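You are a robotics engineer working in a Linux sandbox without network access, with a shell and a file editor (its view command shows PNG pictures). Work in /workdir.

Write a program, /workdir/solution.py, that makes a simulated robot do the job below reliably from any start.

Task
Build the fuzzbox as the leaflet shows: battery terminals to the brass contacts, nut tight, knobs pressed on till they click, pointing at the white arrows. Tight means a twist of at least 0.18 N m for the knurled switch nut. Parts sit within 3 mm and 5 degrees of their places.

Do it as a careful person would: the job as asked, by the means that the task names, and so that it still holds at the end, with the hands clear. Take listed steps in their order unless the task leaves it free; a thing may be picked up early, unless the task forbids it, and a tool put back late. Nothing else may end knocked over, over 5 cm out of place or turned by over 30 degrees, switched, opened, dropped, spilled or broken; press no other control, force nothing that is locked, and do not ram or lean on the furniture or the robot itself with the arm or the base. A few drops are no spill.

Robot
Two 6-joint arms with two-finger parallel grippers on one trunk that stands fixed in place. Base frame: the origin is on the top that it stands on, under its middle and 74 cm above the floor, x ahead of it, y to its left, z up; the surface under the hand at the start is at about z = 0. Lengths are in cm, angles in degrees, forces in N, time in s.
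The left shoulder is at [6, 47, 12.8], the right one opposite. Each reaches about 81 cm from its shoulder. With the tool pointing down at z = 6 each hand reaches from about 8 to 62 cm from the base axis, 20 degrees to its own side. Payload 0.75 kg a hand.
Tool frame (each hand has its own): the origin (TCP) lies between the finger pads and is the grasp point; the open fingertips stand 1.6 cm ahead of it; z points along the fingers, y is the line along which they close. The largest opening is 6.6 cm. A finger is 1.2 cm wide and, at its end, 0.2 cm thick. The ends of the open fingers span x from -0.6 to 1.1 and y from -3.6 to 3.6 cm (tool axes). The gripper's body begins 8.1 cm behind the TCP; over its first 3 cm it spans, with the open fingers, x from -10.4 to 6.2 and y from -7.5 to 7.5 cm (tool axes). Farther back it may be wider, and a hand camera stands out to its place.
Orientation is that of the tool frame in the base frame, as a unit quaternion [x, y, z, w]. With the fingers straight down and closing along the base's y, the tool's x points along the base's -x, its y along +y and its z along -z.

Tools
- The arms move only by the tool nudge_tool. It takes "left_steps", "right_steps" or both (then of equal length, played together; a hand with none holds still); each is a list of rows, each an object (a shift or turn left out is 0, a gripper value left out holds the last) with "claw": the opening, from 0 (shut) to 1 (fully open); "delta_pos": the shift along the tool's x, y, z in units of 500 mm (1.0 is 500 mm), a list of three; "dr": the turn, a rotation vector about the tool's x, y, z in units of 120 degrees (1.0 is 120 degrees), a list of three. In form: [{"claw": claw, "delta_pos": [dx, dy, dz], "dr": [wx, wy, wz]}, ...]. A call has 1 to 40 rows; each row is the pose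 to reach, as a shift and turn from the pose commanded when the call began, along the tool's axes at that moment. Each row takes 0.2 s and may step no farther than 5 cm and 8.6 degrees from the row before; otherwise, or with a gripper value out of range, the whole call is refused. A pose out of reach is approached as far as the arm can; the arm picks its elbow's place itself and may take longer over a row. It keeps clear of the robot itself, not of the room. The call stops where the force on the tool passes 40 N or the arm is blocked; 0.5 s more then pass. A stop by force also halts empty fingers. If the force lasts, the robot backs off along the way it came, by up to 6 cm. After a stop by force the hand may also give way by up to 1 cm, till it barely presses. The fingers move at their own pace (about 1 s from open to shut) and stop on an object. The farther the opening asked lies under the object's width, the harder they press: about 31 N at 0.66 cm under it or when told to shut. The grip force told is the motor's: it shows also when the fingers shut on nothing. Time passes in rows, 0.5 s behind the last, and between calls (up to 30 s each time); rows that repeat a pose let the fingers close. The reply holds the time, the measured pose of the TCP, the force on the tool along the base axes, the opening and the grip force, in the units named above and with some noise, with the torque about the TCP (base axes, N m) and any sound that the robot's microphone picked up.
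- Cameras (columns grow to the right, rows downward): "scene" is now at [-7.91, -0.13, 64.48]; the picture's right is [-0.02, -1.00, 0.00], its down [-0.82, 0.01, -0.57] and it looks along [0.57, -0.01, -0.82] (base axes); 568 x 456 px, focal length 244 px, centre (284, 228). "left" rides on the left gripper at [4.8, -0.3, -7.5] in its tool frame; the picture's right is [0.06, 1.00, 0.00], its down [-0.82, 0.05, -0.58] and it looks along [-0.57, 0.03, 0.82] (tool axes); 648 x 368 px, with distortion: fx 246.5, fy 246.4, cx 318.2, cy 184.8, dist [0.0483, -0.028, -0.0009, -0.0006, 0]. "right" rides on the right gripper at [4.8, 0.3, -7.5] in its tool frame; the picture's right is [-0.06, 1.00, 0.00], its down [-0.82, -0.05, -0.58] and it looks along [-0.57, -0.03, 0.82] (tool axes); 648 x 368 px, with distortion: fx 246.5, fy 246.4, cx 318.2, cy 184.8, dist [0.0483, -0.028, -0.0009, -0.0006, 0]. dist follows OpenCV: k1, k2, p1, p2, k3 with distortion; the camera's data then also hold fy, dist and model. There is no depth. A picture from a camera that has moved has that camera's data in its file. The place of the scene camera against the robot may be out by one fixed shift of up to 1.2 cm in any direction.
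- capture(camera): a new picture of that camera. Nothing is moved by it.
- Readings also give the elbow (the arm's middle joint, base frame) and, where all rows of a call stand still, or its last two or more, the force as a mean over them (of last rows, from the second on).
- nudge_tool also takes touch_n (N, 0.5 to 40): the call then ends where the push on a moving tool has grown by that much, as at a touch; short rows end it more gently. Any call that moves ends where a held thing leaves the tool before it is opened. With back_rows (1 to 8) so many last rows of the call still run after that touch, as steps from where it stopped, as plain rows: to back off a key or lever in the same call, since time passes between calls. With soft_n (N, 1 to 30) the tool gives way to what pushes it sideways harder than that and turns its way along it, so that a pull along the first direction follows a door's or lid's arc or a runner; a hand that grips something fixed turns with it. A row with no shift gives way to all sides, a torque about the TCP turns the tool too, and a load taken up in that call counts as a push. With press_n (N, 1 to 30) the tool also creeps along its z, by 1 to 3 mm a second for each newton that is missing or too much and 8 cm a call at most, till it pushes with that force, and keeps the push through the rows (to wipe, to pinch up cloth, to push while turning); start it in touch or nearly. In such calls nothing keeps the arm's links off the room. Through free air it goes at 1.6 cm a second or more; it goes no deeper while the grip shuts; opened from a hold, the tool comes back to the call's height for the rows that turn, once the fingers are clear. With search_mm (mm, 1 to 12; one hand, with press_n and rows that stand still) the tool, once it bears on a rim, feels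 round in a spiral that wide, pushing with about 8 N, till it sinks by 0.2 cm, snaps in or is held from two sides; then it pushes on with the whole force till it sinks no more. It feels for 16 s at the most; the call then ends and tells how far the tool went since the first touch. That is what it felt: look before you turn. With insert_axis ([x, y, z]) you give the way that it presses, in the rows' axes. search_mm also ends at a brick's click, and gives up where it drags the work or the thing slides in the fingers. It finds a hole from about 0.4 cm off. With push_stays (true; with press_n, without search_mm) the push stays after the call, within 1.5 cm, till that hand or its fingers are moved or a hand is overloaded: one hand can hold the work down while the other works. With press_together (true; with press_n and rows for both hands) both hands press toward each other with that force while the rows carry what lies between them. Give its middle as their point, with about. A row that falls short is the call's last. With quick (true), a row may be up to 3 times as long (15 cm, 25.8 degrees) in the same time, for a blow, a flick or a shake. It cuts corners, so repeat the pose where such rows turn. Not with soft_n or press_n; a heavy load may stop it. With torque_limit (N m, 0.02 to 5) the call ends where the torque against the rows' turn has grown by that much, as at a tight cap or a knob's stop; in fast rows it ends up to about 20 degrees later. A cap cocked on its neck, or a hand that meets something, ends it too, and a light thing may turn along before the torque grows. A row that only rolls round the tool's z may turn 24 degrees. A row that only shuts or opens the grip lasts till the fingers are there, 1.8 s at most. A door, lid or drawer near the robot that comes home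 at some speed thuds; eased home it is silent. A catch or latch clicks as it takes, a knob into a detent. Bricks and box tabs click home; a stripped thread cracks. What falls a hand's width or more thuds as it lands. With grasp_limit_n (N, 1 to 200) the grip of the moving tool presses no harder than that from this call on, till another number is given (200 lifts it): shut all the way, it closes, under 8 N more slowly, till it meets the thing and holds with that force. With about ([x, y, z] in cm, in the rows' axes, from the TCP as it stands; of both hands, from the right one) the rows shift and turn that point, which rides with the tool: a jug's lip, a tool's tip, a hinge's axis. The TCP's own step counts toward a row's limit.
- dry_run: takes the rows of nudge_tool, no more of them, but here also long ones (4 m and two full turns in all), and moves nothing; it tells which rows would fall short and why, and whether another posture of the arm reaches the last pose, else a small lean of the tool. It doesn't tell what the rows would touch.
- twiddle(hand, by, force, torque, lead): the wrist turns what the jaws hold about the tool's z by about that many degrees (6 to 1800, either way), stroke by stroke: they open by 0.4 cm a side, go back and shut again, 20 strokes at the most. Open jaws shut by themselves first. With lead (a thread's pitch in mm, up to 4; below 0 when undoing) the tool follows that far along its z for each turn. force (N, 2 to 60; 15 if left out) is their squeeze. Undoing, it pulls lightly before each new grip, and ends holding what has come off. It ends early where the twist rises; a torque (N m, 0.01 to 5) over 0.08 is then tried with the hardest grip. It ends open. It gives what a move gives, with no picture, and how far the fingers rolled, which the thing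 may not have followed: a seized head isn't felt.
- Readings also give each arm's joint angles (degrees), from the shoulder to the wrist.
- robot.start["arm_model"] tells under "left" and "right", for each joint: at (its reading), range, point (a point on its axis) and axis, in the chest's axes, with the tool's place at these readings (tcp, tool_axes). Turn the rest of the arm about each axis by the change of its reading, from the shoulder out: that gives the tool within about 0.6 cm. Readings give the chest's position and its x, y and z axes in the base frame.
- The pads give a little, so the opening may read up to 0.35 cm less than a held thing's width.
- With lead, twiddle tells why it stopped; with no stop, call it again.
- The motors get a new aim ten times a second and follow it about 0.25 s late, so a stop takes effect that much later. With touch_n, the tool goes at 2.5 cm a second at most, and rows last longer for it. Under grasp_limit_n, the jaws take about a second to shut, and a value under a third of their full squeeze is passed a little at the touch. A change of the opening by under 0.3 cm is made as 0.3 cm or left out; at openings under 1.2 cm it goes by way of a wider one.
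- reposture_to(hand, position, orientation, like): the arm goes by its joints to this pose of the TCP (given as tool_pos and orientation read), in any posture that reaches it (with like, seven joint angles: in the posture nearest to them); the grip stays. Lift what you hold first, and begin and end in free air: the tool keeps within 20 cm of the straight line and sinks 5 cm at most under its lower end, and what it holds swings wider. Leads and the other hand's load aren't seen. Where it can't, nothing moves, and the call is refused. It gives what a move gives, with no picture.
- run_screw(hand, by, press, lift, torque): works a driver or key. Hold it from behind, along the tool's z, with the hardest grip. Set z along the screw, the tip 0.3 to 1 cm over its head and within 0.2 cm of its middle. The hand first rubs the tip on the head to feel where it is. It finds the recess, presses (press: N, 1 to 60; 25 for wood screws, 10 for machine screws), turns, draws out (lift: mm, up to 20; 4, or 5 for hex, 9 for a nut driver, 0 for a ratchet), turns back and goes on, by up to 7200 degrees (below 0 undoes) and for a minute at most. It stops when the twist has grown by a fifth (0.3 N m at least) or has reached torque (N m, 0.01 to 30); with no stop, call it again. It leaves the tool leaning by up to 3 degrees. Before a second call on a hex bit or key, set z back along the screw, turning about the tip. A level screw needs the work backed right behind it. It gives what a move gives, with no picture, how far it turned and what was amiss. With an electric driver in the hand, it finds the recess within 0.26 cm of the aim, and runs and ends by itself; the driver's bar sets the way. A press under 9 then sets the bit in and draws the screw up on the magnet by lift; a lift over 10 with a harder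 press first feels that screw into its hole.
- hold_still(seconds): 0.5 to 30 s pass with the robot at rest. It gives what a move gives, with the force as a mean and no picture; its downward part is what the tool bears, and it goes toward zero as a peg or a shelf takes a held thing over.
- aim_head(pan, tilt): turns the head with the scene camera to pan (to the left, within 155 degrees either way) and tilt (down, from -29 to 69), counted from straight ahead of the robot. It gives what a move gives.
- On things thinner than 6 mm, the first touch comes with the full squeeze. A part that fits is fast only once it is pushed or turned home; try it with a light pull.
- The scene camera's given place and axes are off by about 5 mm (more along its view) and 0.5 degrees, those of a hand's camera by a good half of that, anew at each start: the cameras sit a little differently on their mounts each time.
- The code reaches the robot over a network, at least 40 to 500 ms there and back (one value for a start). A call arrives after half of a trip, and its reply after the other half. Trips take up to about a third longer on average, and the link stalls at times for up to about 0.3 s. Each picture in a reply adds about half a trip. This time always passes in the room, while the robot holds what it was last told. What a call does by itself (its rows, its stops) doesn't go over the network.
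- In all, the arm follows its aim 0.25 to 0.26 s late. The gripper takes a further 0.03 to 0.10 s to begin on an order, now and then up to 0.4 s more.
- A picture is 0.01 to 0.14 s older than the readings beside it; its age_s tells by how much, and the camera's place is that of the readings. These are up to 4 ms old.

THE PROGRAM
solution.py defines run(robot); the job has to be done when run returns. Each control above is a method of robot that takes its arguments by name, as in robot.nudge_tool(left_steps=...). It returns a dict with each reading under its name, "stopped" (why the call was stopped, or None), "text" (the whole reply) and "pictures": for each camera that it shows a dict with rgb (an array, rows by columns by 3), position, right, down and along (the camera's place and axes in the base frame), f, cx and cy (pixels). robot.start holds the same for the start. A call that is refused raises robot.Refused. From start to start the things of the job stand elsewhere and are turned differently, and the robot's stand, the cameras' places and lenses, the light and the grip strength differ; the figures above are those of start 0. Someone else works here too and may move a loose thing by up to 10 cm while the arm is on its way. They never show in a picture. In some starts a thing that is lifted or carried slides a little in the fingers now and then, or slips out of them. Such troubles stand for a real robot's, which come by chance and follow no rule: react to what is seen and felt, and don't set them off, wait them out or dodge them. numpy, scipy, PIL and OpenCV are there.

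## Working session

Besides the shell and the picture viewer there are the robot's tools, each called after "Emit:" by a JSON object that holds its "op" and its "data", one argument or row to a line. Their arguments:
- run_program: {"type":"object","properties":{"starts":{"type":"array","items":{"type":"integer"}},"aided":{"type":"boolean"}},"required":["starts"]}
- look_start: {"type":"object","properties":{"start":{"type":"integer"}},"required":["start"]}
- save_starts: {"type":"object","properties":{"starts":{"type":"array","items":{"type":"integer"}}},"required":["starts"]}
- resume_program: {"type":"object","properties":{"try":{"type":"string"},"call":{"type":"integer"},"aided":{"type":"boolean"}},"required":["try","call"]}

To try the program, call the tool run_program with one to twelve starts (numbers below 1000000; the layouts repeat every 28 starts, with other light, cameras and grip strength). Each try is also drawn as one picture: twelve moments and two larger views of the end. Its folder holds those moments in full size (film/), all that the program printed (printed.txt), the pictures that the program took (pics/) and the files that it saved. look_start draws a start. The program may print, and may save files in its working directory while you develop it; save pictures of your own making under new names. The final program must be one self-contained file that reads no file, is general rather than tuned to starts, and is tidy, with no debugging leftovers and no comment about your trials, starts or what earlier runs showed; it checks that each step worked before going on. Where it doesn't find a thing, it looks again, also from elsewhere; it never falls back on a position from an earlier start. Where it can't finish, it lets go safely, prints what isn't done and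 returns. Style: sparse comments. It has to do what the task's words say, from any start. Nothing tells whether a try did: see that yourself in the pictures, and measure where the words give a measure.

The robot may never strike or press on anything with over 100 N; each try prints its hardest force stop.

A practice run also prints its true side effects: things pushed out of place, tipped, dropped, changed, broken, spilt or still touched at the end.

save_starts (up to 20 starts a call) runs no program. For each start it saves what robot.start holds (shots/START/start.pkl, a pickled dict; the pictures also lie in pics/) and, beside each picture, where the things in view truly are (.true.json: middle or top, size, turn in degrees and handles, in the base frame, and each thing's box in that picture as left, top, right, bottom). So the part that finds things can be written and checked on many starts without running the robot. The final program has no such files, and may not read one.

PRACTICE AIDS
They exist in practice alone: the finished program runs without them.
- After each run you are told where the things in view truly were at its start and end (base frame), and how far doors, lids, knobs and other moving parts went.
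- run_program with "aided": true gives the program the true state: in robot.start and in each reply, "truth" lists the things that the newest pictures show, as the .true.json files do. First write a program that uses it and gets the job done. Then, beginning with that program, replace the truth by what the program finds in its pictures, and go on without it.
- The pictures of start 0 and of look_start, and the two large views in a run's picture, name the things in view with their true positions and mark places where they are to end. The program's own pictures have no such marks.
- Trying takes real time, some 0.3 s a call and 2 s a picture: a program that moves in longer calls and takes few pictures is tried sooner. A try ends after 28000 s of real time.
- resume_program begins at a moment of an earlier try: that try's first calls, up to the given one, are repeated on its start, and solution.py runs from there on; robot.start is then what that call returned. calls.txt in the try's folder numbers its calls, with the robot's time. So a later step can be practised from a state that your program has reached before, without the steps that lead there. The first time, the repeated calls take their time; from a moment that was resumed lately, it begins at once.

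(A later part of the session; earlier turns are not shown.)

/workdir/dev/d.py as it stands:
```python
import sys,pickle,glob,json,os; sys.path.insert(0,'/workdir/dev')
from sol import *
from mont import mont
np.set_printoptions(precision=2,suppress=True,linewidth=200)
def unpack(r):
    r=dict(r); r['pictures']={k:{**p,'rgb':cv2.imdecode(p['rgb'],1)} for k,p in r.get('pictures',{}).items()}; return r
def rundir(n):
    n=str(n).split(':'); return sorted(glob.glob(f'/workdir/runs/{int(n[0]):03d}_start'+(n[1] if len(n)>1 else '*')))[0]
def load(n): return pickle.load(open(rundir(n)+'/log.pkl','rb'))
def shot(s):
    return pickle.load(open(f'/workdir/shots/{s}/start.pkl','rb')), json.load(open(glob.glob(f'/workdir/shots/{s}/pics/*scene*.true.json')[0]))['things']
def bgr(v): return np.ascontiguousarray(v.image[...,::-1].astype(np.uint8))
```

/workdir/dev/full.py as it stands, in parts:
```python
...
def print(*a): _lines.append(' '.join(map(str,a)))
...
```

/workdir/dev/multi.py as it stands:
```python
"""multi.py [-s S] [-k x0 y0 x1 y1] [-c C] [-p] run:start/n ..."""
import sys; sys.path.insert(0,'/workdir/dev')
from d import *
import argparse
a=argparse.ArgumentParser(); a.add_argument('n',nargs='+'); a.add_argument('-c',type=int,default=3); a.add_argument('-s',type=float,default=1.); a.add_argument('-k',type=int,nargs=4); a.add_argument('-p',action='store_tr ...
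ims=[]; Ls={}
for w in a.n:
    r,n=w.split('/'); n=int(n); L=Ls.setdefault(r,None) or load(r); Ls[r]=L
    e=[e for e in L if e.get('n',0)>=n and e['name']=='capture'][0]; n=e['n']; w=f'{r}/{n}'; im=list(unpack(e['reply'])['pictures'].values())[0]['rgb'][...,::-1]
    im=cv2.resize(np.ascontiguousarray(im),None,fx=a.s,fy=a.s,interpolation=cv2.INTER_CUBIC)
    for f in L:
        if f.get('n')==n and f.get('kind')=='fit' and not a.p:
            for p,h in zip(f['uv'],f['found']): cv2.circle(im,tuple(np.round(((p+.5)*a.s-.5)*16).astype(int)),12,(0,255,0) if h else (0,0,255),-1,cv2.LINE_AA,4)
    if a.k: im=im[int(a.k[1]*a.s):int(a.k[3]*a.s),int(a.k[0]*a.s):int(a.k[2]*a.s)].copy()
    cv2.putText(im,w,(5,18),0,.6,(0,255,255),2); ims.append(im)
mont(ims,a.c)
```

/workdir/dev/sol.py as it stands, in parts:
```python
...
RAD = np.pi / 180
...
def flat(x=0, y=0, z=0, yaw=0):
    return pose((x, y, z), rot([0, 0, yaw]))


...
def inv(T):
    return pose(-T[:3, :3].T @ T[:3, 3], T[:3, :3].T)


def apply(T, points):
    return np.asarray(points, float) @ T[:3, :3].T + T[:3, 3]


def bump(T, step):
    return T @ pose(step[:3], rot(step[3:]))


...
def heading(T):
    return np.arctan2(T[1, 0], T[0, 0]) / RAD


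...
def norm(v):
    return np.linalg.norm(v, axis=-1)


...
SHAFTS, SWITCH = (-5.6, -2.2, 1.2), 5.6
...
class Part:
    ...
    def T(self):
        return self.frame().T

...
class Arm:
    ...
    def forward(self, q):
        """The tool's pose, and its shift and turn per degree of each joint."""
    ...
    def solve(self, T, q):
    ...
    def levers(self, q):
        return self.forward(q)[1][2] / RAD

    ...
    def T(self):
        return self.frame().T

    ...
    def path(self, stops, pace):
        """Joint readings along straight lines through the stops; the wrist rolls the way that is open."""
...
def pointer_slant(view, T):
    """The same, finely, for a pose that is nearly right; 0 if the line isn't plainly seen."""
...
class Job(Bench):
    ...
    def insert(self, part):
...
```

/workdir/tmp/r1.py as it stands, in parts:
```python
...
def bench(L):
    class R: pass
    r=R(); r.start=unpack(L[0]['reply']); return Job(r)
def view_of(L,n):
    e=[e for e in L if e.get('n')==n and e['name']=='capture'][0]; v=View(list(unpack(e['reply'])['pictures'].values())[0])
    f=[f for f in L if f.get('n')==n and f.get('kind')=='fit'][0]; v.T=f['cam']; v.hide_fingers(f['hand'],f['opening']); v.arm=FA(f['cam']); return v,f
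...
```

```bash
cd /workdir && cat > tmp/k2.py <<'E'
import sys; sys.path.insert(0,'/workdir/dev'); sys.path.insert(0,'/workdir/tmp')
from d import *
from r1 import view_of
TR={0:(-2,2,3),1:(1,0,0),2:(-1,0,2),6:(1,0,-2),7:(-1,),8:(1,-1,-1),9:(-1,-1,3),10:(5,2,-1),11:(-2,1,0),12:(-1,2,2),13:(2,-1,0),16:(0,0,-1)}
rows=[]
for s in TR:
    L=load(f'24:{s}'); fits=[f for f in L if f.get('kind')=='fit']
    for k in range(len(TR[s])):
        held=[];free=[]
        for f in fits:
            if f['idx']==5+k and f['good'] and f['parent'] is not None:
                K=f['cam']@f['rel']; cov=[c for c in fits if c['n']==f['n'] and c['part']=='cover' and c['good']]
                if not cov: continue
                C=cov[-1]['cam']@cov[-1]['rel']
                # the knob fit was made with the camera pose of its own moment
                C=f['cam']@cov[-1]['rel']
                loc=inv(C)@K
                if abs(loc[0,3]-SHAFTS[k])>.6 or loc[2,3]>3.4+.55: continue
                v,_=view_of(L,f['n']); v.T=f['cam']
                a=heading(loc@flat(yaw=pointer_slant(v,K)))
                top=apply(loc,(0,0,1.7))
                P=C@flat(top[0],top[1],top[2]-1.7,0)
                b=pointer_slant(v,P)
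                (free if f['parent']=='base' else held).append((a,b,f['n']))
        if held:
            h=np.array(held); fr=np.array(free) if free else np.full((1,3),np.nan)
            print(s,k,'true',TR[s][k],'held own',h[-3:,0].round(1),'flat',h[-3:,1].round(1),'| free own',fr[:,0].round(1),'flat',fr[:,1].round(1),int(h[-1,2]))
            rows.append((TR[s][k],*h[-1,:2],*fr[-1,:2]))
R=np.array(rows); E=R[:,1:]-R[:,:1]; print(np.nanmean(E,0),np.nanstd(E,0))
E
python3 tmp/k2.py
```

```text
0 0 true -2 held own [0.5 0.6 0.9] flat [-0.8 -0.9 -1. ] | free own [-1.4] flat [-1.3] 270
0 1 true 2 held own [0.4 0.6] flat [0.7 1.3] | free own [2.5] flat [3.1] 301
0 2 true 3 held own [-0.5  0.6  0.2] flat [2.2 3.1 2.7] | free own [0.8] flat [3.6] 336
1 0 true 1 held own [0.2 0.5 0.4] flat [0.  0.  0.2] | free own [4.5] flat [4.4] 342
1 1 true 0 held own [ 5.3 -0.6 -0. ] flat [ 5.1 -0.8 -0.5] | free own [0.2] flat [0.6] 384
1 2 true 0 held own [0.4 0.5] flat [0.6 0.7] | free own [-1.3] flat [-0.] 411
2 0 true -1 held own [-0.5 -0.7 -0.2] flat [0.5 0.4 1.2] | free own [-3.3] flat [-2.2] 306
2 1 true 0 held own [-0.1 -0.3 -0.6] flat [-0.  -0.  -0.3] | free own [-0.5] flat [-0.] 336
2 2 true 2 held own [ 0.4  0.4 -1.3] flat [-0.1 -0.1 -2.1] | free own [2.1] flat [1.8] 381
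6 0 true 1 held own [ 0.2  0.1 -0. ] flat [0.2 0.4 0.4] | free own [1.6] flat [2.] 259
6 1 true 0 held own [ 0.6 -0.2 -0.2] flat [ 0.5 -0.5 -0.3] | free own [-0.9] flat [-0.2] 294
6 2 true -2 held own [-0.9 -0.5 -0.7] flat [-1.1 -1.  -1.1] | free own [-2.2] flat [-1.9] 329
7 0 true -1 held own [-0.2 -0.2  0.1] flat [-0.3 -0.3  0.1] | free own [-0.7] flat [-0.9] 296
8 0 true 1 held own [-0.3 -0.2 -0.2] flat [-0.2 -0.2 -0.3] | free own [1.] flat [0.8] 267
8 1 true -1 held own [ 0.3  3.2 -0.6] flat [ 0.3  2.8 -0.8] | free own [-0.5] flat [-0.2] 298
8 2 true -1 held own [-0.1  4.1  0.9] flat [0.1 4.  1.2] | free own [-1.] flat [-0.7] 331
9 0 true -1 held own [ 0.1 -0.3  0.3] flat [-1.3 -1.5 -1. ] | free own [-1.2] flat [-1.4] 256
9 1 true -1 held own [-0.5 -0.6  0.5] flat [-0.5 -0.5  0.6] | free own [-0.8] flat [-0.7] 286
9 2 true 3 held own [-1.5 -0.1  0.9] flat [0.9 2.5 3.4] | free own [2.2] flat [3.5] 325
10 0 true 5 held own [-0.3 -0.3  0.2] flat [2.6 2.7 3.3] | free own [1.8 3.5] flat [4.2 5.4] 287
10 1 true 2 held own [1.2 0.1 0.1] flat [1.  0.2 0.1] | free own [nan] flat [nan] 366
10 2 true -1 held own [ 2.2 -0.2  0. ] flat [ 1.6 -0.6 -0.5] | free own [0.3] flat [-0.6] 424
11 0 true -2 held own [-0.7 -4.1 -0.4] flat [-0.1 -3.8 -0.1] | free own [-1.6] flat [-1.3] 252
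11 1 true 1 held own [2.8 0.2 0. ] flat [3.9 1.2 1.2] | free own [-0.2] flat [0.5] 285
11 2 true 0 held own [0.2 0.1 0.6] flat [0.4 0.4 0.7] | free own [-0.] flat [0.4] 320
12 1 true 2 held own [-0.5] flat [-0.3] | free own [nan] flat [nan] 293
12 2 true 2 held own [-0.   0.1 -0.3] flat [1.2 1.9 1.4] | free own [1.6] flat [2.3] 342
13 0 true 2 held own [-4.8 -1.1 -0.3] flat [-7.1 -0.4  0.7] | free own [nan] flat [nan] 285
13 1 true -1 held own [ 0.   6.9 -0.3] flat [ 0.3  6.7 -0.6] | free own [-0.9] flat [-0.6] 316
13 2 true 0 held own [-0.1 -0.1] flat [0.2 0.4] | free own [0.] flat [0.2] 344
16 0 true 0 held own [-0.1  2.4  0.9] flat [-0.2  2.5  0.8] | free own [0.6] flat [0.5] 310
16 1 true 0 held own [0.2 0.6 0.5] flat [-0.3  0.  -0.1] | free own [-0.] flat [0.5] 347
16 2 true -1 held own [-1.2 -0.6 -0.6] flat [-1.2 -0.4 -0.5] | free own [-1.8] flat [-1.4] 383
[-0.32 -0.04 -0.11  0.34] [1.7  1.29 1.06 0.74]
```

```bash
cd /workdir && cat > tmp/st.py <<'E'
import sys; sys.path.insert(0,'/workdir/dev'); sys.path.insert(0,'/workdir/tmp')
from d import *
from r1 import bench
for s in (0,1,7,10,12,16):
    L=load(f'24:{s}'); j=bench(L); rep={e['n']:e['reply'] for e in L if 'reply' in e and 'n' in e}
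    for side in ('right','left'):
        arm=getattr(j,side); X=[];Y=[];G=[]
        for f in L:
            if f.get('kind')=='move' and f['side']==side:
                r=rep[f['n']]
                if side+'_ft_force' not in r: continue
                J=arm.forward(f['q'])[1]
                w=np.r_[r[side+'_ft_force'],r[side+'_wrist_torque']]
                tau=J[:3].T@w[:3]/RAD/100+J[3:].T@w[3:]
                X.append(f['aim']-f['q']); Y.append(tau); G.append(arm.levers(f['q']))
        X,Y,G=map(np.array,(X,Y,G)); out=[]
        for i in range(6):
            A=np.c_[X[:,i],np.ones(len(X)),G[:,i]]; ok=abs(X[:,i])<12
            for _ in range(4):
                c=np.linalg.lstsq(A[ok],Y[ok,i],rcond=None)[0]; e=Y[:,i]-A@c; ok=abs(e)<3*e[ok].std()
            out.append(f"{c[0]:.3f}±{e[ok].std():.2f}[{X[ok,i].min():.1f},{X[ok,i].max():.1f}]")
        print(s,side[0],' '.join(out))
E
python3 tmp/st.py
```

```text
0 r -1.181±0.33[-0.3,0.3] -1.994±2.93[-3.3,2.2] -2.717±1.77[-2.5,1.1] -0.296±0.12[-0.5,0.4] 0.260±1.15[-1.3,1.3] -0.031±0.02[-0.5,0.5]
0 l -0.909±0.26[-0.4,0.4] -0.745±1.10[-3.4,1.6] -2.371±0.96[-1.1,1.1] -0.418±0.16[-0.6,0.5] -0.116±0.79[-1.3,0.5] -0.015±0.02[-0.5,0.5]
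1 r -0.664±0.33[-0.5,0.2] -2.269±3.02[-3.5,2.7] -3.141±1.54[-1.6,1.0] -0.446±0.12[-0.4,0.5] 0.251±0.97[-1.4,0.7] -0.029±0.02[-0.5,0.5]
1 l -0.881±0.23[-0.3,0.3] -1.378±1.24[-2.8,1.8] -2.683±0.95[-1.5,1.0] -0.424±0.27[-1.0,0.6] 0.098±0.70[-0.9,0.8] -0.004±0.02[-1.4,0.4]
7 r -0.955±0.32[-0.4,0.2] -2.871±3.58[-3.5,3.6] -1.179±2.71[-3.5,4.4] -0.316±0.15[-0.5,0.3] 0.016±1.37[-2.6,1.7] -0.037±0.02[-0.5,0.5]
7 l -0.410±0.24[-0.5,0.2] -1.170±1.14[-3.2,1.5] -2.856±1.02[-1.2,0.7] -0.417±0.13[-0.7,1.1] -0.011±0.69[-0.8,0.6] -0.008±0.03[-0.7,0.6]
10 r -0.918±0.35[-0.5,0.4] -2.914±3.13[-3.2,3.0] -2.788±1.97[-2.3,1.7] -0.111±0.11[-0.4,0.4] -0.147±1.21[-1.6,2.4] -0.045±0.03[-0.6,0.6]
10 l -0.453±0.29[-0.5,0.5] -1.029±1.49[-3.0,1.6] -2.757±0.87[-1.5,0.7] -0.384±0.12[-1.3,0.9] 0.532±0.66[-1.2,1.0] -0.015±0.02[-0.6,0.7]
12 r -0.440±0.28[-0.5,0.4] -2.568±3.52[-3.2,3.2] -1.462±2.18[-3.3,3.0] -0.370±0.12[-0.4,0.4] -0.324±1.29[-2.4,1.4] -0.032±0.03[-0.6,0.7]
12 l -0.530±0.32[-1.1,0.4] -1.132±1.43[-3.6,1.7] -2.260±1.11[-1.5,0.8] -0.499±0.15[-0.5,0.8] -0.125±0.74[-0.9,0.9] -0.001±0.03[-1.2,0.8]
16 r -0.661±0.28[-0.4,0.3] -1.560±2.94[-3.2,1.0] -2.483±1.69[-2.8,1.4] -0.240±0.12[-0.3,0.4] 0.589±1.04[-1.5,1.4] -0.022±0.02[-0.5,0.7]
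16 l -0.664±0.24[-0.9,0.5] -0.877±0.98[-3.7,1.7] -2.531±1.19[-2.0,0.8] -0.454±0.15[-0.9,0.7] -0.211±0.82[-1.1,1.0] -0.009±0.02[-0.6,0.7]
```

```bash
cd /workdir && cat > tmp/b1.py <<'E'
import sys; sys.path.insert(0,'/workdir/dev')
from d import *
for s in sys.argv[2:]:
    L=load(f'{sys.argv[1]}:{s}'); last=None; out=[]
    for f in L:
        if f.get('kind')=='fit' and f['good'] and f['part'] in('cover','base') and f['parent'] in('base',None) and (f['part']=='base' or f['parent']):
            T=f['cam']@f['rel']; p=np.r_[T[:2,3],heading(T)]
            if last is None or norm(p[:2]-last[:2])>.3 or abs(p[2]-last[2])>1.2: out.append(f"{f['n']}{f['side'][0]}:{p[0]:.1f},{p[1]:.1f},{p[2]:.0f}"); last=p
    print(s,' '.join(out))
E
python3 tmp/b1.py 24 0 1 2 6 8 10 13 16; awk '/CHECKPOINT nut/{p=1} /CHECKPOINT tight/{p=0} p' runs/024_start16/dev.txt | grep -v " ok " | cut -c1-150 | head -64
```

```text
0 8r:27.0,3.8,-89 10r:27.6,4.5,-89 12r:27.3,3.8,-91 17l:28.0,4.5,-87 19l:26.7,3.9,-90 21l:27.5,3.7,-90 116l:27.7,3.4,-90 234r:27.6,3.5,-92
1 8r:27.3,3.7,-89 10r:28.0,4.3,-89 12r:27.7,4.0,-90 17l:28.5,5.0,-89 19l:27.3,3.9,-90 21l:27.9,3.6,-90 189r:27.6,3.5,-91 224r:27.2,3.4,-95 237r:26.2,2.7,-99 308r:26.2,2.7,-100
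2 10r:27.6,4.0,-89 12r:27.6,3.8,-90 17l:27.8,4.5,-91 19l:27.4,3.8,-91 23l:27.7,3.5,-91 38l:27.3,3.8,-90 201r:27.2,3.8,-92 266r:27.0,3.9,-93
6 8r:26.9,2.4,-92 10r:27.4,4.7,-88 12r:27.6,3.8,-90 17l:26.8,4.0,-91 19l:27.9,3.6,-91 21l:27.7,3.8,-90 50l:27.5,4.0,-90 234r:27.1,4.0,-91
8 8r:27.1,4.1,-94 10r:26.2,4.0,-92 14r:26.4,4.2,-90 17l:27.2,4.9,-90 19l:27.0,3.5,-92 21l:27.3,3.8,-91 134l:27.3,4.1,-91 294r:27.2,4.0,-92
10 8r:28.5,4.3,-89 10r:27.1,4.2,-91 17l:26.8,3.4,-92 19l:27.6,4.0,-91 21l:27.3,4.1,-90 169r:27.0,4.0,-90 183r:26.8,3.9,-91 269r:27.0,4.1,-92 428r:27.3,4.3,-92
13 8r:22.8,3.2,-94 10r:23.1,3.7,-92 12r:23.4,3.9,-91 17l:21.8,4.1,-92 19l:23.4,3.3,-90 21l:22.7,3.9,-90 178r:22.5,3.7,-91 205r:22.3,3.6,-92 249r:22.2,3.7,-94
16 10r:27.9,4.0,-88 12r:26.0,4.6,-88 17l:28.7,5.8,-93 19l:27.0,4.0,-91 21l:27.7,4.0,-91 116l:28.0,4.1,-91 259l:28.5,4.5,-83 295l:26.8,4.4,-82
CHECKPOINT nut call 142 base [28.04  4.05  1.36] -90.6
[143] t=240.8 L  [28.06  6.05 13.07] y-91 err [-0.03  0.07 -0.03] [-0.1  0.1  0.3] f [ 3.  -7.   0.6] w 4.09   
[144] L grip 6.6 -> 6.61 f [ 0.  -0.8 -0.4]  
[146] t=245.5 L  [26.9  11.93  9.76] y-99 err [-0.02 -0.08  0.24] [-0.5 -0.1  0.1] f [ 0.1 -2.   3. ] w 0.0   
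[147] t=246.6 Ls [26.9  11.93  7.56] y-99 err [ 0.26 -0.02  0.31] [-0.2 -0.3  0.3] f [ 1.2 -0.7  2.3] w 0.0   
[148] t=247.8 Ls [26.9  11.93  7.56] y-99 err [ 0.15 -0.03  0.08] [-0.2 -0.4 -0. ] f [1.2 0.5 1.4] w 0.0   
[149] t=248.9 Ls [26.9  11.93  7.56] y-99 err [ 0.   -0.07  0.04] [0.  0.2 0.2] f [ 0.6 -0.7  1.5] w 0.0   
[150] t=250.2 Lt [26.9  11.93  6.46] y-99 err [ 0.27 -0.07  0.51] [-0.8 -0.2  0.2] f [ 0.8 -1.   6.2] w 0.0   
[151] t=251.6 Lt [26.9  11.93  6.11] y-99 err [ 0.09 -0.22  0.85] [-1.2 -0.5  0.2] f [-1.7  1.7 11.5] w 0.0   
[152] t=255.8 R  [27.96 -1.56  9.36] y64 err [-0.05 -0.26 -0.32] [-0.1  0.1 -0.4] f [-0.6 -2.   0.6] w 3.98   
[154] t=257.4 Rs [27.95 -1.6   7.76] y64 err [-0.08 -0.22 -0.31] [-0.3  0.1 -0.1] f [1.1 1.1 2. ] w 3.98   
[155] t=258.5 R  [27.95 -1.6   8.36] y64 err [-0.04 -0.06 -0.34] [-0.3  0.1 -0. ] f [-1.7 -7.1 -1.5] w 3.98   
[156] t=259.7 Rs [27.95 -1.6   7.76] y64 err [-0.05  0.01 -0.14] [-0.2  0.2  0.3] f [0.7 1.  2. ] w 3.98   
[157] R grip 4.0 -> 3.98 f [-2.7 -5.1 -1.4]  
[158] R roll -150 -> 149 tw 0.01 w 3.98 z 7.67 f [ 0.1  0.9 -0.1]  
[160] R grip 0.0 -> 2.55 f [-1.6 -4.  -0.3]  
[161] t=267.0 Rt [27.98 -1.65  7.56] y-146 err [0.03 0.03 0.15] [ 0.  -0.1 -0.1] f [-0.2 -2.   8.8] w 2.52   
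[162] R roll 300 -> -149 tw 0.03 w 2.49 z 7.55 f [0.6 3.9 4.8]  
[163] R grip 4.0 -> 3.98 f [0.5 4.7 0. ]  
[164] R roll -300 -> 150 tw 0.02 w 3.98 z 7.51 f [ 0.7  2.8 -0.8]  
[166] R grip 0.0 -> 2.6 f [-2.4 -1.9  0.4]  
[167] t=279.4 Rt [27.89 -1.65  7.36] y-146 err [0.03 0.04 0.14] [ 0.1 -0.2  0.1] f [-0.8 -1.9  4.2] w 2.58   
[168] R roll 300 -> -149 tw 0.01 w 2.52 z 7.40 f [1.2 3.1 2. ]  
[169] R grip 4.0 -> 4.03 f [-1.3 -4.1 -2.2]  
[170] R roll -300 -> 150 tw -0.02 w 4.03 z 7.37 f [ 2.   4.9 -0.6]  
[172] t=289.8 Rs [27.95 -1.6   7.5 ] y-146 err [ 0.14 -0.08  0.11] [-0.8  0.2 -0. ] f [-3.6 -5.  -0.8] w 4.03   
[173] t=290.9 Rs [27.95 -1.6   7.5 ] y-146 err [ 0.08 -0.23 -0.22] [-0.9  0.2 -0.2] f [0.6 1.8 2.1] w 4.03   
[174] t=292.0 R  [27.95 -1.6   8.1 ] y-146 err [-0.02  0.01  0.03] [ 0.2  0.2 -0.1] f [ 0.1 -1.  -2.3] w 4.03   
[175] t=293.2 Rs [27.95 -1.6   7.5 ] y-146 err [ 0.07 -0.18  0.05] [ 0.  -0.1 -0.1] f [-0.1  1.8  2.4] w 4.03   
[176] R grip 0.0 -> 2.69 f [-1.   2.2  0.6]  
[177] t=296.2 Rt [27.89 -1.69  7.37] y-146 err [-0.01 -0.    0.15] [ 0.2 -0.2  0.1] f [ 1.4  3.8 12.9] w 2.69   
[178] R roll 300 -> -149 tw 0.03 w 2.69 z 7.40 f [-0.3 -1.1  4.6]  
[179] R grip 4.0 -> 3.98 f [-1.4 -4.5 -2.3]  
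[180] R roll -299 -> 150 tw -0.01 w 3.98 z 7.41 f [-1.5 -3.1 -1.4]  
[182] t=306.8 Rs [27.95 -1.6   7.44] y-146 err [0.03 0.01 0.07] [-0.  -0.3  0.2] f [-2.3 -6.7 -1.3] w 3.98   
[183] R grip 0.0 -> 2.52 f [-0.7 -1.   1.7]  
[184] t=309.9 Rt [28.   -1.6   7.37] y-146 err [0.   0.   0.14] [ 0.2  0.1 -0. ] f [-0.4  1.4 10.6] w 2.52   
[185] R roll 300 -> -149 tw 0.04 w 2.49 z 7.36 f [0.3 2.5 7.1]  
[186] R grip 4.0 -> 3.98 f [ 0.4  0.8 -1.3]  
[187] R roll -299 -> 149 tw -0.01 w 3.98 z 7.28 f [-1.8 -5.2 -1. ]  
[189] t=321.1 Rs [27.95 -1.6   7.38] y-146 err [-0.04  0.18  0.  ] [-0.5  0.1 -0. ] f [-2.4 -6.1 -1.8] w 3.98   
[190] t=322.2 Rs [27.95 -1.6   7.38] y-146 err [0.19 0.04 0.02] [-0.7  0.3 -0. ] f [-3.1 -5.8 -1.4] w 3.98   
[191] t=323.4 Rs [27.95 -1.6   7.38] y-146 err [ 0.11  0.01 -0.01] [-0.9  0.5  0.1] f [-2.8 -5.2 -0.4] w 3.98   
[192] R grip 0.0 -> 2.63 f [-1.4 -3.1 -0.4]  
[193] R roll 300 -> -149 tw 0.03 w 2.52 z 7.38 f [-0.5  1.7  0.4]  
[194] R grip 4.0 -> 4.03 f [-1.5 -2.3 -1.4]  
[195] R roll -300 -> 150 tw -0.03 w 4.03 z 7.47 f [1.8 2.4 0.5]  
[197] t=335.7 R  [27.95 -1.6   7.93] y-146 err [-0.09  0.09 -0.02] [0.1 0.3 0.2] f [3.4 6.9 0.1] w 4.03   
[198] t=336.8 Rs [27.95 -1.6   7.33] y-146 err [-0.02  0.12 -0.02] [0.3 0.  0.1] f [1.1 1.6 2.5] w 4.03   
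[199] R grip 0.0 -> 2.66 f [-3.1 -6.  -1.1]  
[200] R roll 300 -> -149 tw 0.04 w 2.63 z 7.20 f [ 1.1  4.6 -0.5]  
[201] R grip 4.0 -> 4.03 f [-1.9 -1.2 -1.1]  
[202] R roll -299 -> 149 tw -0.02 w 4.03 z 7.26 f [0.7 0.6 0.3]  
[204] t=354.5 Rs [27.95 -1.6   7.27] y-146 err [-0.13 -0.19 -0.03] [-0.7  0.4 -0.1] f [-0.6 -2.2  0.5] w 4.03   
[205] t=355.6 Rs [27.95 -1.6   7.27] y-146 err [-0.01 -0.09 -0.16] [-0.5  0.2  0. ] f [-0.5 -2.   0.6] w 4.03   
[206] R grip 0.0 -> 2.49 f [-2.  -3.7 -0.4]  
[207] R roll 300 -> -150 tw 0.01 w 2.49 z 7.19 f [ 1.   2.3 -0.3]  
[208] R grip 4.0 -> 3.98 f [ 0.3  0.8 -0.7]  
[209] R roll -300 -> 150 tw 0.0 w 3.98 z 7.29 f [-1.5 -1.7 -0.6]  
[211] R grip 0.0 -> 2.58 f [-1.7 -2.7 -0.3]  
[212] R roll 300 -> 67 tw -0.02 w 2.55 z 7.32 f [ 0.4  0.3 -0.6] stopped in row 9 (right hand): the torque grew by the amount asked; the commanded pos
[213] t=376.1 Lt [26.9  11.93  6.46] y-99 err [ 0.1  -0.27  0.5 ] [-1.1  0.4  0.4] f [ 2.  -1.8  4.7] w 0.0   
[214] t=377.4 Lt [26.9  11.93  6.11] y-99 err [ 0.18 -0.25  0.83] [-1.2 -0.1  0.4] f [ 1.1 -1.   6.6] w 0.0   
[215] t=378.8 Lt [26.9  11.93  5.76] y-99 err [ 0.22 -0.32  1.21] [-1.8 -0.7  0.5] f [ 2.3 -0.5  7.8] w 0.0   
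```

```bash
cd /workdir && awk '/^\[232\]/{p=1} /^\[296\]/{p=0} p' runs/024_start16/dev.txt | grep -v "hold" | cut -c1-170
```

```text
[232] L RESYNC [27.01 11.42 10.67]
[232] t=397.6 L  [27.07 11.5   9.93] y-100 err [-0.06 -0.08  0.74] [-1.  -0.3  0.2] f [-0.2  0.2 -0.6] w 0.0   
[233] R grip 4.0 -> 4.03 f [-1.4 -3.3 -1.3]  
[234] t=400.2 R  [27.92 -1.62 10.31] y-172 err [-0.01 -0.02  0.11] [ 0.  -0.2 -0.2] f [ 0.4  0.5 -2.1] w 4.03   
[235] t=404.4 L  [27. 35. 20.] y-30 err [-0.15  0.15 -0.02] [ 0.1 -0.2 -0.3] f [-3.3  1.7 -3.4] w 0.0   
[237] t=412.4 R  [ 27. -35.  20.] y30 err [0.01 0.09 0.09] [0.1 0.1 0.1] f [4.7 2.9 1. ] w 4.03   
[238] t=416.1 R  [28.79 -1.59 13.04] y0 err [-0.04  0.01  0.08] [ 0.  -0.2  0.3] f [-3.3 -7.5 -1.5] w 4.03   
[239] R grip 6.6 -> 6.61 f [ 0.2  0.5 -0.6]  
  [240] right cover ok  n=215 sh=0.96 su=1.2 [ 0.07  0.01 -0.02 -0.01 -0.11 -0.33]
  [240] right nut ok  n=63 sh=0.97 su=2.8 [ 0.03 -0.13  0.3   0.24 -0.02 -0.27]
nut height 0.28095121548907986
CHECKPOINT tight call 240 base [27.81  3.99  1.35] -91.1
[241] t=419.9 R  [40.24 -1.22  9.8 ] y27 err [ 0.09 -0.12 -0.11] [ 0.1  0.3 -0.3] f [-7.7 -9.4 -1.6] w 6.61   
  [242] right knob ok  n=46 sh=0.96 su=3.5 [-0.01 -0.26  0.48 -0.18 -0.07 -4.9 ]
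[243] t=424.2 R  [ 27. -35.  20.] y30 err [ 0.14 -0.05  0.16] [ 0.  -0.5  0.1] f [4.1 1.7 1.6] w 6.61   
[244] t=429.0 L  [38.13 -2.08  5.88] y24 err [-0.01  0.09 -0.26] [ 0.2  0.2 -0.2] f [-0.4  1.2 -2.5] w 3.3   
  [245] left knob ok  n=57 sh=0.97 su=1.2 [ 0.13 -0.01  0.08  0.16  0.11 -0.45]
[246] t=430.5 Ls [38.22 -2.15  4.49] y24 err [-0.07  0.16 -0.66] [0.5 0.5 0.1] f [-3.3  4.9  0.8] w 3.3   
[247] t=431.6 L  [38.22 -2.15  5.09] y24 err [-0.11  0.13 -0.72] [0.6 0.3 0.1] f [-6.5  9.3 -0.8] w 3.3   
[248] t=432.8 Ls [38.22 -2.15  4.49] y24 err [ 0.07 -0.13  0.06] [-0.1 -0.2  0.1] f [ 1.7 -3.2  1.8] w 3.3   
[249] t=433.9 Ls [38.22 -2.15  3.39] y24 err [-0.07  0.14 -0.2 ] [0.5 0.2 0.2] f [ 2.7 -3.1  2.3] w 3.3   
[250] t=435.0 L  [38.22 -2.15  3.99] y24 err [-0.05  0.11 -0.33] [0.6 0.4 0.1] f [-8.4  9.7 -1.4] w 3.3   
[251] t=436.1 Ls [38.22 -2.15  3.39] y24 err [-0.09  0.14 -0.34] [1.  0.8 0.1] f [-7.4  9.5 -1.3] w 3.3   
[252] t=437.3 L  [38.22 -2.15  3.99] y24 err [-0.1   0.15 -0.57] [0.7 0.6 0.1] f [ 0.2 -0.3 -4.3] w 3.3   
[253] t=438.4 Ls [38.22 -2.15  3.39] y24 err [-0.08  0.11 -0.02] [ 0.7  0.5 -0.4] f [-3.6  4.5  0.3] w 3.3   
  [254] left knob ok  n=56 sh=0.90 su=1.0 [-0.01  0.04 -0.07  0.16  0.02 -0.34]
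[255] L grip 0.0 -> 1.93 f [ 5.2 -6.5  0.6]  
[256] t=441.9 L  [38.11 -2.07  5.48] y24 err [ 0.11 -0.15  0.11] [-0.3 -0.3 -0.1] f [ 1.7 -2.8  0.9] w 1.93   
  [257] left knob ok  n=40 sh=0.93 su=1.1 [-0.01  0.04 -0.13 -1.22  0.61  0.35]
[258] t=445.0 L  [28.27  9.61  9.87] y-2 err [-0.25  0.13 -0.04] [-0.2 -0.  -0. ] f [ 2.6 -4.4  0.2] w 1.93 off [-0.12 -0.25  2.4   0.04 -0.23 -0.02]  
  [259] left knob ok  n=34 sh=0.89 su=0.4 [-0.01  0.02  0.02  1.01  0.17  0.1 ]
  [259] left cover BAD n=16 sh=0.14 su=4.1 [-0.25  0.17  0.24  0.18 -0.03 -0.01]
  [259] left cover ok  n=30 sh=0.77 su=4.5 [-0.48  0.51  0.04  0.05 -0.05  8.28]
[260] t=447.0 L  [27.93 10.08  9.85] y6 err [ 0.07 -0.06  0.14] [-0.1 -0.4 -0.2] f [ 3.2 -6.6 -1.6] w 1.93 off [ 0.07  0.08  2.59  0.34 -0.16 -0.25]  
[261] t=448.1 Ls [27.93 10.08  9.63] y6 err [-0.07  0.07  0.23] [-0.1 -0.  -0. ] f [ 0.1 -1.2  1.8] w 1.93 off [-0.07 -0.05  2.45  0.01 -0.13 -0.  ]  
  [262] left knob ok  n=37 sh=0.95 su=0.1 [ 0.   -0.    0.01  0.01  0.   -0.17]
  [262] left cover BAD n=31 sh=0.52 su=1.0 [ 0.03  0.01  0.02  0.01 -0.06  0.28]
[263] t=449.7 Ls [27.93 10.09  9.07] y6 err [-0.    0.07  0.34] [-0.3 -0.1 -0. ] f [ 0.5 -0.7  1.9] w 1.93 off [-0.06  0.01  2.01  0.02 -0.35 -0.02]  
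[264] t=450.9 Ls [27.93 10.09  9.07] y6 err [-0.05  0.02  0.1 ] [-0.1 -0.  -0. ] f [-2.1  4.3  0.8] w 1.93 off [-0.02 -0.05  1.77  0.04 -0.12 -0.02]  
[265] t=452.2 Lt [27.93 10.09  8.67] y6 err [ 0.03 -0.01  0.18] [-0.3 -0.3  0. ] f [0.1 1.  1.7] w 1.93 off [ 0.03  0.04  1.45  0.25 -0.37  0.01]  
[266] t=453.6 Lt [27.93 10.09  8.17] y6 err [ 0.07 -0.02  0.11] [-0.1 -0.2  0. ] f [ 1.1 -1.3  1.9] w 1.93 off [ 0.03  0.07  0.89  0.17 -0.13  0.03]  
[267] t=454.9 Lt [27.93 10.09  7.7 ] y6 err [ 0.12 -0.09  0.11] [-0.1 -0.2  0.1] f [-0.1 -1.4  2.2] w 1.93 off [ 0.11  0.11  0.41  0.18 -0.13  0.05]  
  [268] left knob ok  n=31 sh=0.69 su=0.4 [-0.01  0.01 -0.03  0.06  0.09 -0.45]
  [268] left cover BAD n=20 sh=0.36 su=0.7 [ 0.05  0.06  0.01  0.01 -0.03  0.45]
LOWER knob True off [ 0.11  0.14  0.38  0.29 -0.09 -0.17]
[269] t=456.7 Lt [28.06  9.99  7.46] y6 err [ 0.11 -0.06  0.04] [-0.1 -0.2  0.3] f [ 1.3 -1.9  2.7] w 1.93 off [ 0.19  0.25  0.07  0.44 -0.17  0.11]  
  [270] left knob ok  n=30 sh=0.68 su=0.2 [ 0.    0.   -0.02 -0.43 -0.11  0.08]
  [270] left cover BAD n=22 sh=0.44 su=0.6 [ 0.04 -0.01  0.   -0.   -0.02  0.47]
[271] t=458.6 Lt [28.06  9.99  7.11] y6 err [ 0.13 -0.05  0.32] [-0.2 -0.2  0. ] f [-0.2 -1.  10.9] w 1.93 off [ 0.19  0.28 -0.02  0.   -0.4   0.52]  
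  [272] left knob ok  n=30 sh=0.70 su=0.5 [-0.01 -0.01 -0.02 -0.89  0.17 -0.7 ]
  [272] left cover BAD n=22 sh=0.48 su=0.7 [ 0.03  0.    0.    0.   -0.02  0.6 ]
[273] t=460.5 Lt [28.06  9.99  6.76] y6 err [ 0.17 -0.06  0.65] [-0.3 -0.2  0.1] f [ 1.2  1.  17.6] w 1.93 off [ 0.2   0.3  -0.07 -0.89 -0.34  0.13]  
  [274] left knob ok  n=30 sh=0.70 su=0.6 [-0.01 -0.01 -0.01 -1.23  0.36 -0.53]
  [274] left cover BAD n=20 sh=0.43 su=0.6 [ 0.04  0.01  0.    0.   -0.02  0.46]
[275] t=462.3 Lt [28.06  9.99  6.41] y6 err [ 0.19 -0.1   1.  ] [-0.5 -0.5  0.2] f [-0.9  3.7 22.2] w 1.93 off [ 0.25  0.31 -0.07 -1.8  -0.25 -0.16]  
  [276] left knob ok  n=30 sh=0.68 su=0.7 [-0.01  0.   -0.01 -0.61  0.52  0.05]
  [276] left cover BAD n=24 sh=0.50 su=1.5 [ 0.02 -0.19  0.01 -0.02 -0.01  0.58]
[277] t=464.3 Lt [28.06  9.99  6.06] y7 err [ 0.25 -0.16  1.3 ] [-1.  -0.8  0. ] f [-1.6  4.1 24.2] w 1.93 off [ 0.32  0.38 -0.14 -2.22 -0.21  0.31]  
  [278] left knob ok  n=30 sh=0.70 su=0.5 [-0.01  0.01 -0.02 -0.88  0.34 -0.48]
  [278] left cover BAD n=24 sh=0.50 su=1.2 [ 0.02 -0.09 -0.08 -0.08  0.07  0.55]
[279] t=466.2 Lt [28.06  9.99  5.71] y7 err [ 0.25 -0.16  1.5 ] [-1.2 -1.   0. ] f [-2.5  3.8 27.2] w 1.93 off [ 0.32  0.4  -0.31 -2.88 -0.13 -0.11]  
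  [280] left knob BAD n=15 sh=0.54 su=0.7 [-0.01  0.    0.03 -1.29  0.13  0.19]
  [280] left knob BAD n=14 sh=0.54 su=0.2 [-0.    0.07 -0.01 -0.27 -0.02  0.26]
trouble: the knob sits badly in the hand
[281] L grip 3.3 -> 3.33 f [ 0.5 -1.3 -2.2]  
[282] t=469.3 L  [28.32  9.74 10.32] y7 err [-0.08  0.13 -0.26] [0.1 0.2 0.1] f [ 0.  -0.2 -2.9] w 3.33   
[284] t=472.4 L  [27. 35. 20.] y-30 err [-0.17  0.05  0.18] [-0.  -0.   0.1] f [ 4.3 -2.9  1.2] w 3.33   
[285] t=475.7 L  [28.42  9.51  9.47] y-53 err [-0.07  0.17 -0.08] [ 0.2 -0.1  0.2] f [-3.3  5.2 -1.1] w 3.33   
  [286] left knob ok  n=46 sh=0.78 su=2.9 [-0.08 -0.1   0.38  3.04  1.65  0.81]
[287] t=477.2 L  [28.23  9.52  8.95] y-52 err [ 0.03 -0.06  0.1 ] [-0.3  0.1  0.1] f [-2.4  4.3  1.1] w 3.33   
[288] t=478.4 Ls [28.23  9.52  8.35] y-52 err [ 0.07 -0.07 -0.03] [-0.3 -0.1  0.1] f [0.7 0.3 1.3] w 3.33   
[289] t=479.5 Ls [28.23  9.52  7.25] y-52 err [ 0.08 -0.07  0.04] [-0.2 -0.1  0.1] f [-0.2 -0.3  2.2] w 3.33   
  [290] left knob ok  n=45 sh=0.76 su=0.7 [-0.01  0.    0.06  0.28 -0.25 -0.13]
[291] L grip 0.0 -> 1.85 f [-0.3  0.   0.2]  
[292] t=483.1 L  [28.27  9.41 10.46] y-52 err [ 0.01 -0.1  -0.26] [ 0.1 -0.  -0.2] f [ 0.6  0.7 -3.3] w 1.85 off [ 0.5   0.38  2.94  0.28  1.35 -0.38]  
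  [293] left knob ok  n=26 sh=0.74 su=0.5 [ 0.02 -0.   -0.04 -0.59  0.31  0.34]
[294] t=484.7 L  [27.83  9.85  9.77] y-53 err [ 0.1  -0.13  0.01] [ 0.2 -0.1 -0.2] f [ 3.8 -6.1 -0.3] w 1.85 off [ 0.13  0.09  2.46  0.09  0.16 -0.17]  
  [295] left knob ok  n=29 sh=0.83 su=0.2 [-0.   -0.   -0.01 -0.22  0.29  0.05]
  [295] left cover BAD n=4 sh=0.04 su=2.0 [-0.16 -0.2  -0.09 -0.12  0.18  0.06]
  [295] left cover ok  n=64 sh=0.97 su=4.8 [-0.05 -1.55 -0.09 -0.12  0.1   0.37]
```

```bash
cd /workdir && python3 dev/multi.py -c 2 24:16/240 24:16/242 24:16/245 24:16/254 24:16/257 24:16/259
```

```text
(no output)
```

View /workdir/tmp/a.png

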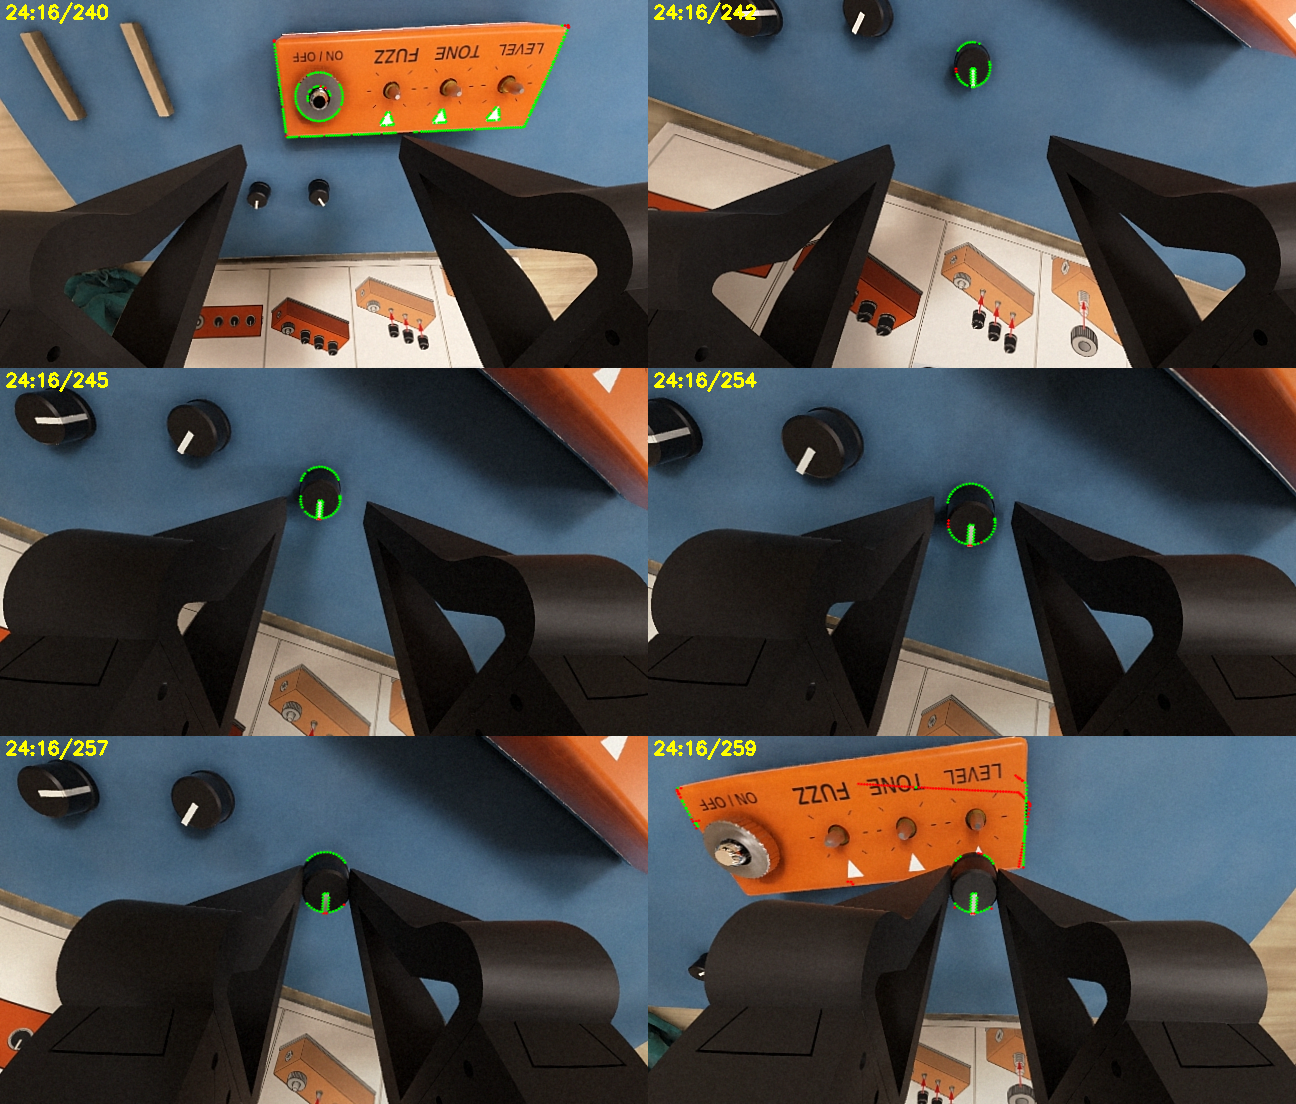

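```bash
cd /workdir && cat > tmp/p1.py <<'E'
import sys; sys.path.insert(0,'/workdir/dev'); sys.path.insert(0,'/workdir/tmp')
from d import *
from r1 import bench
L=load('24:16'); j=bench(L); arm=j.left
mv={f['n']:f for f in L if f.get('kind')=='move'}
e=[e for e in L if e.get('n')==258 and e['name']=='nudge_tool'][0]
S=arm.forward(mv[256]['aim'])[0]
print(mv[256]['q'],mv[256]['aim'],mv[258]['q'],arm.forward(mv[256]['q'])[0][:3,3])
for r in e['args']['left_steps']:
    T=bump(S,np.r_[np.array(r['delta_pos'])*50,np.array(r['dr'])*120]); print(T[:3,3],arm.solve(T,mv[256]['q']))
E
python3 tmp/p1.py
```

```text
[ 56.8   61.55  21.42  -1.62 100.32  77.03] [ 56.63  60.26  22.13  -1.44 100.14  76.96] [59.96 17.7  91.55 -2.89 73.21 54.73] [38.16 -1.09  5.59]
[38.36 -1.16  7.75] [ 56.63  62.79  14.73  -1.53 104.43  76.92]
[36.78  0.31 10.04] [57.27 46.52 41.8  -1.81 91.5  73.39]
[35.34  2.03 10.28] [57.63 39.51 54.14 -1.99 86.17 70.08]
[33.91  3.75 10.53] [58.02 33.85 63.64 -2.17 82.35 66.83]
[32.48  5.47 10.79] [58.44 28.83 71.66 -2.36 79.36 63.64]
[31.05  7.18 11.06] [58.91 24.21 78.71 -2.56 76.94 60.49]
[29.62  8.89 11.33] [59.42 19.83 85.07 -2.76 74.97 57.41]
[28.2  10.6  11.62] [59.98 15.61 90.89 -2.96 73.39 54.38]
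[28.2  10.6  11.62] [59.98 15.61 90.89 -2.96 73.39 54.38]
```

```bash
cd /workdir && awk '/CHECKPOINT nut/{p=1} /CHECKPOINT tight/{p=0} p' runs/024_start1/dev.txt | grep " L\|cover\|roll [0-9] \|roll 300" | cut -c1-130 | awk 'NR<50'
```

```text
[130] t=186.2 L  [27.84  5.6  13.01] y-91 err [-0.06  0.21 -0.11] [0.1 0.  0.2] f [ 3.2 -7.1  0.4] w 4.09   
[131] L grip 6.6 -> 6.6 f [ 1.  -1.3  0.4]  
  [132] left cover ok  n=229 sh=1.00 su=0.6 [ 0.03 -0.05 -0.   -0.04 -0.    0.08]
[133] t=190.5 L  [26.67 11.47  9.7 ] y-98 err [-0.06 -0.04  0.09] [-0.3  0.   0.1] f [ 0.1 -1.6  2.5] w 0.0   
[134] t=191.5 Ls [26.67 11.47  7.5 ] y-98 err [ 0.11  0.02 -0.01] [-0.  -0.2  0.1] f [0.5 0.1 2.1] w 0.0   
[135] t=192.7 Lt [26.67 11.47  6.4 ] y-98 err [ 0.09 -0.17  0.41] [-0.6 -0.1  0.6] f [-1.   1.3  7.9] w 0.0   
[136] t=193.9 Lt [26.67 11.47  6.05] y-98 err [ 0.06 -0.29  0.77] [-1.3 -0.   0.4] f [-0.6 -0.8  9.8] w 0.0   
[137] t=195.1 Lt [26.67 11.47  5.7 ] y-98 err [ 0.19 -0.36  1.1 ] [-1.7 -0.4  0.3] f [ 0.1 -0.3 13.6] w 0.0   
  [139] right cover ok  n=152 sh=0.99 su=1.8 [-0.13 -0.03 -0.03 -0.02 -0.26 -0.11]
  [143] right cover ok  n=119 sh=0.95 su=2.2 [ 0.1  -0.1  -0.02 -0.17  0.21  0.27]
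[150] R roll 300 -> -149 tw 0.0 w 2.51 z 7.45 f [-0.4  0.8  2.7]  
  [153] right cover ok  n=114 sh=0.96 su=1.7 [ 0.02 -0.05  0.01 -0.05  0.25 -0.07]
[156] R roll 300 -> -149 tw 0.04 w 2.51 z 7.31 f [0.  3.4 2.8]  
  [159] right cover ok  n=112 sh=0.97 su=1.4 [ 0.   -0.04  0.01 -0.05  0.21 -0.01]
[162] R roll 300 -> -149 tw 0.03 w 2.51 z 7.17 f [-1.1  0.1  1. ]  
  [165] right cover ok  n=122 sh=0.79 su=1.4 [-0.03  0.01  0.05  0.14  0.25 -0.08]
[168] R roll 300 -> -149 tw 0.0 w 2.57 z 7.07 f [0.4 3.5 0.1]  
  [171] right cover ok  n=136 sh=0.86 su=3.1 [-0.05  0.15  0.05  0.41  0.27  0.63]
[175] R roll 300 -> -149 tw 0.01 w 2.51 z 7.35 f [-1.7 -1.5  0.6]  
  [178] right cover ok  n=108 sh=0.96 su=1.2 [-0.06 -0.02 -0.01 -0.08  0.11 -0.28]
[180] R roll 300 -> -149 tw 0.03 w 2.53 z 7.46 f [-0.6 -0.1 -0.1]  
  [183] right cover ok  n=115 sh=0.98 su=1.9 [-0.02 -0.07 -0.03 -0.14  0.03 -0.53]
[186] R roll 300 -> -150 tw 0.05 w 2.68 z 7.24 f [-1.   1.9 -0.1]  
  [189] right cover ok  n=113 sh=0.97 su=1.7 [ 0.   -0.1  -0.04 -0.18 -0.04 -0.39]
[191] R roll 300 -> 67 tw -0.15 w 2.51 z 7.35 f [1.6 0.7 0.9] stopped in row 9 (right hand): the torque grew by the amount asked; 
[192] t=300.4 Lt [26.67 11.47  6.4 ] y-98 err [ 0.32 -0.27  0.44] [-0.9  0.3 -0.5] f [-1.7  2.3  0.3] w 0.0   
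[193] t=301.6 Lt [26.67 11.47  6.05] y-98 err [ 0.32 -0.4   0.73] [-1.1 -0.2  0.1] f [ 4.  -2.4  8. ] w 0.0   
[194] t=302.8 Lt [26.67 11.47  5.7 ] y-98 err [ 0.34 -0.4   1.09] [-1.3 -0.3  0.2] f [ 2.4 -1.4  8.7] w 0.0   
[195] t=304.0 Lt [26.67 11.47  5.35] y-98 err [ 0.44 -0.46  1.46] [-1.5 -0.8  0.2] f [ 1.1 -0.2  9.7] w 0.0   
[196] t=305.2 Lt [26.67 11.47  5.  ] y-98 err [ 0.52 -0.54  1.8 ] [-1.9 -1.   0.4] f [ 1.  -1.1 12.4] w 0.0   
  [200] right cover ok  n=137 sh=0.83 su=1.7 [ 0.02  0.01  0.01  0.26  0.02 -0.03]
[203] R roll 8 -> 143 tw 0.18 w 2.55 z 7.19 f [-1.  -3.   0.2]  
[204] R roll 3 -> 140 tw 0.18 w 2.55 z 7.19 f [ 0.4 -1.1  0.2]  
[205] R roll 3 -> 138 tw 0.24 w 2.55 z 7.19 f [ 0.3  1.  -0.2]  
[206] R roll 3 -> 134 tw 0.25 w 2.55 z 7.19 f [ 0.4 -0.8 -0.2]  
[207] R roll 3 -> 131 tw 0.26 w 2.55 z 7.19 f [1.6 1.  0.9]  
[208] R roll 3 -> 128 tw 0.26 w 2.55 z 7.19 f [-0.9 -1.4 -0.1]  
[209] R roll 3 -> 126 tw 0.31 w 2.55 z 7.19 f [-0.5 -3.7  0.3]  
[210] R roll 1 -> 124 tw 0.25 w 2.57 z 7.19 f [ 1.1  0.1 -0.1]  
[211] R roll 3 -> 121 tw 0.25 w 2.57 z 7.20 f [-1.4 -5.6 -1. ]  
[212] R roll 3 -> 119 tw 0.29 w 2.57 z 7.20 f [-0.2 -2.5  0. ]  
[213] R roll 3 -> 116 tw 0.27 w 2.6 z 7.19 f [2.  2.3 1.7]  
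[214] R roll 3 -> 113 tw 0.28 w 2.62 z 7.18 f [1.2 0.9 0. ]  
[215] R roll 3 -> 109 tw 0.23 w 2.62 z 7.20 f [-2.7 -4.2 -0.2]  
[216] R roll 3 -> 106 tw 0.06 w 1.89 z 7.19 f [ 3.3 -1.6 -0.5]  
[217] R roll 8 -> 98 tw 0.05 w 1.3 z 7.20 f [-0.3 -9.8 -1.5]  
[218] R roll 8 -> 91 tw 0.09 w 0.92 z 7.20 f [  1.8 -10.9   5.2]  
[219] R roll 8 -> 83 tw -0.01 w 0.0 z 7.25 f [-0.1 -2.  -0.3] stopped in row 1 (right hand): the held thing left the tool; the com
[220] R roll 8 -> 75 tw 0.04 w 0.0 z 7.21 f [-1.1 -1.8 -1.7]  
```

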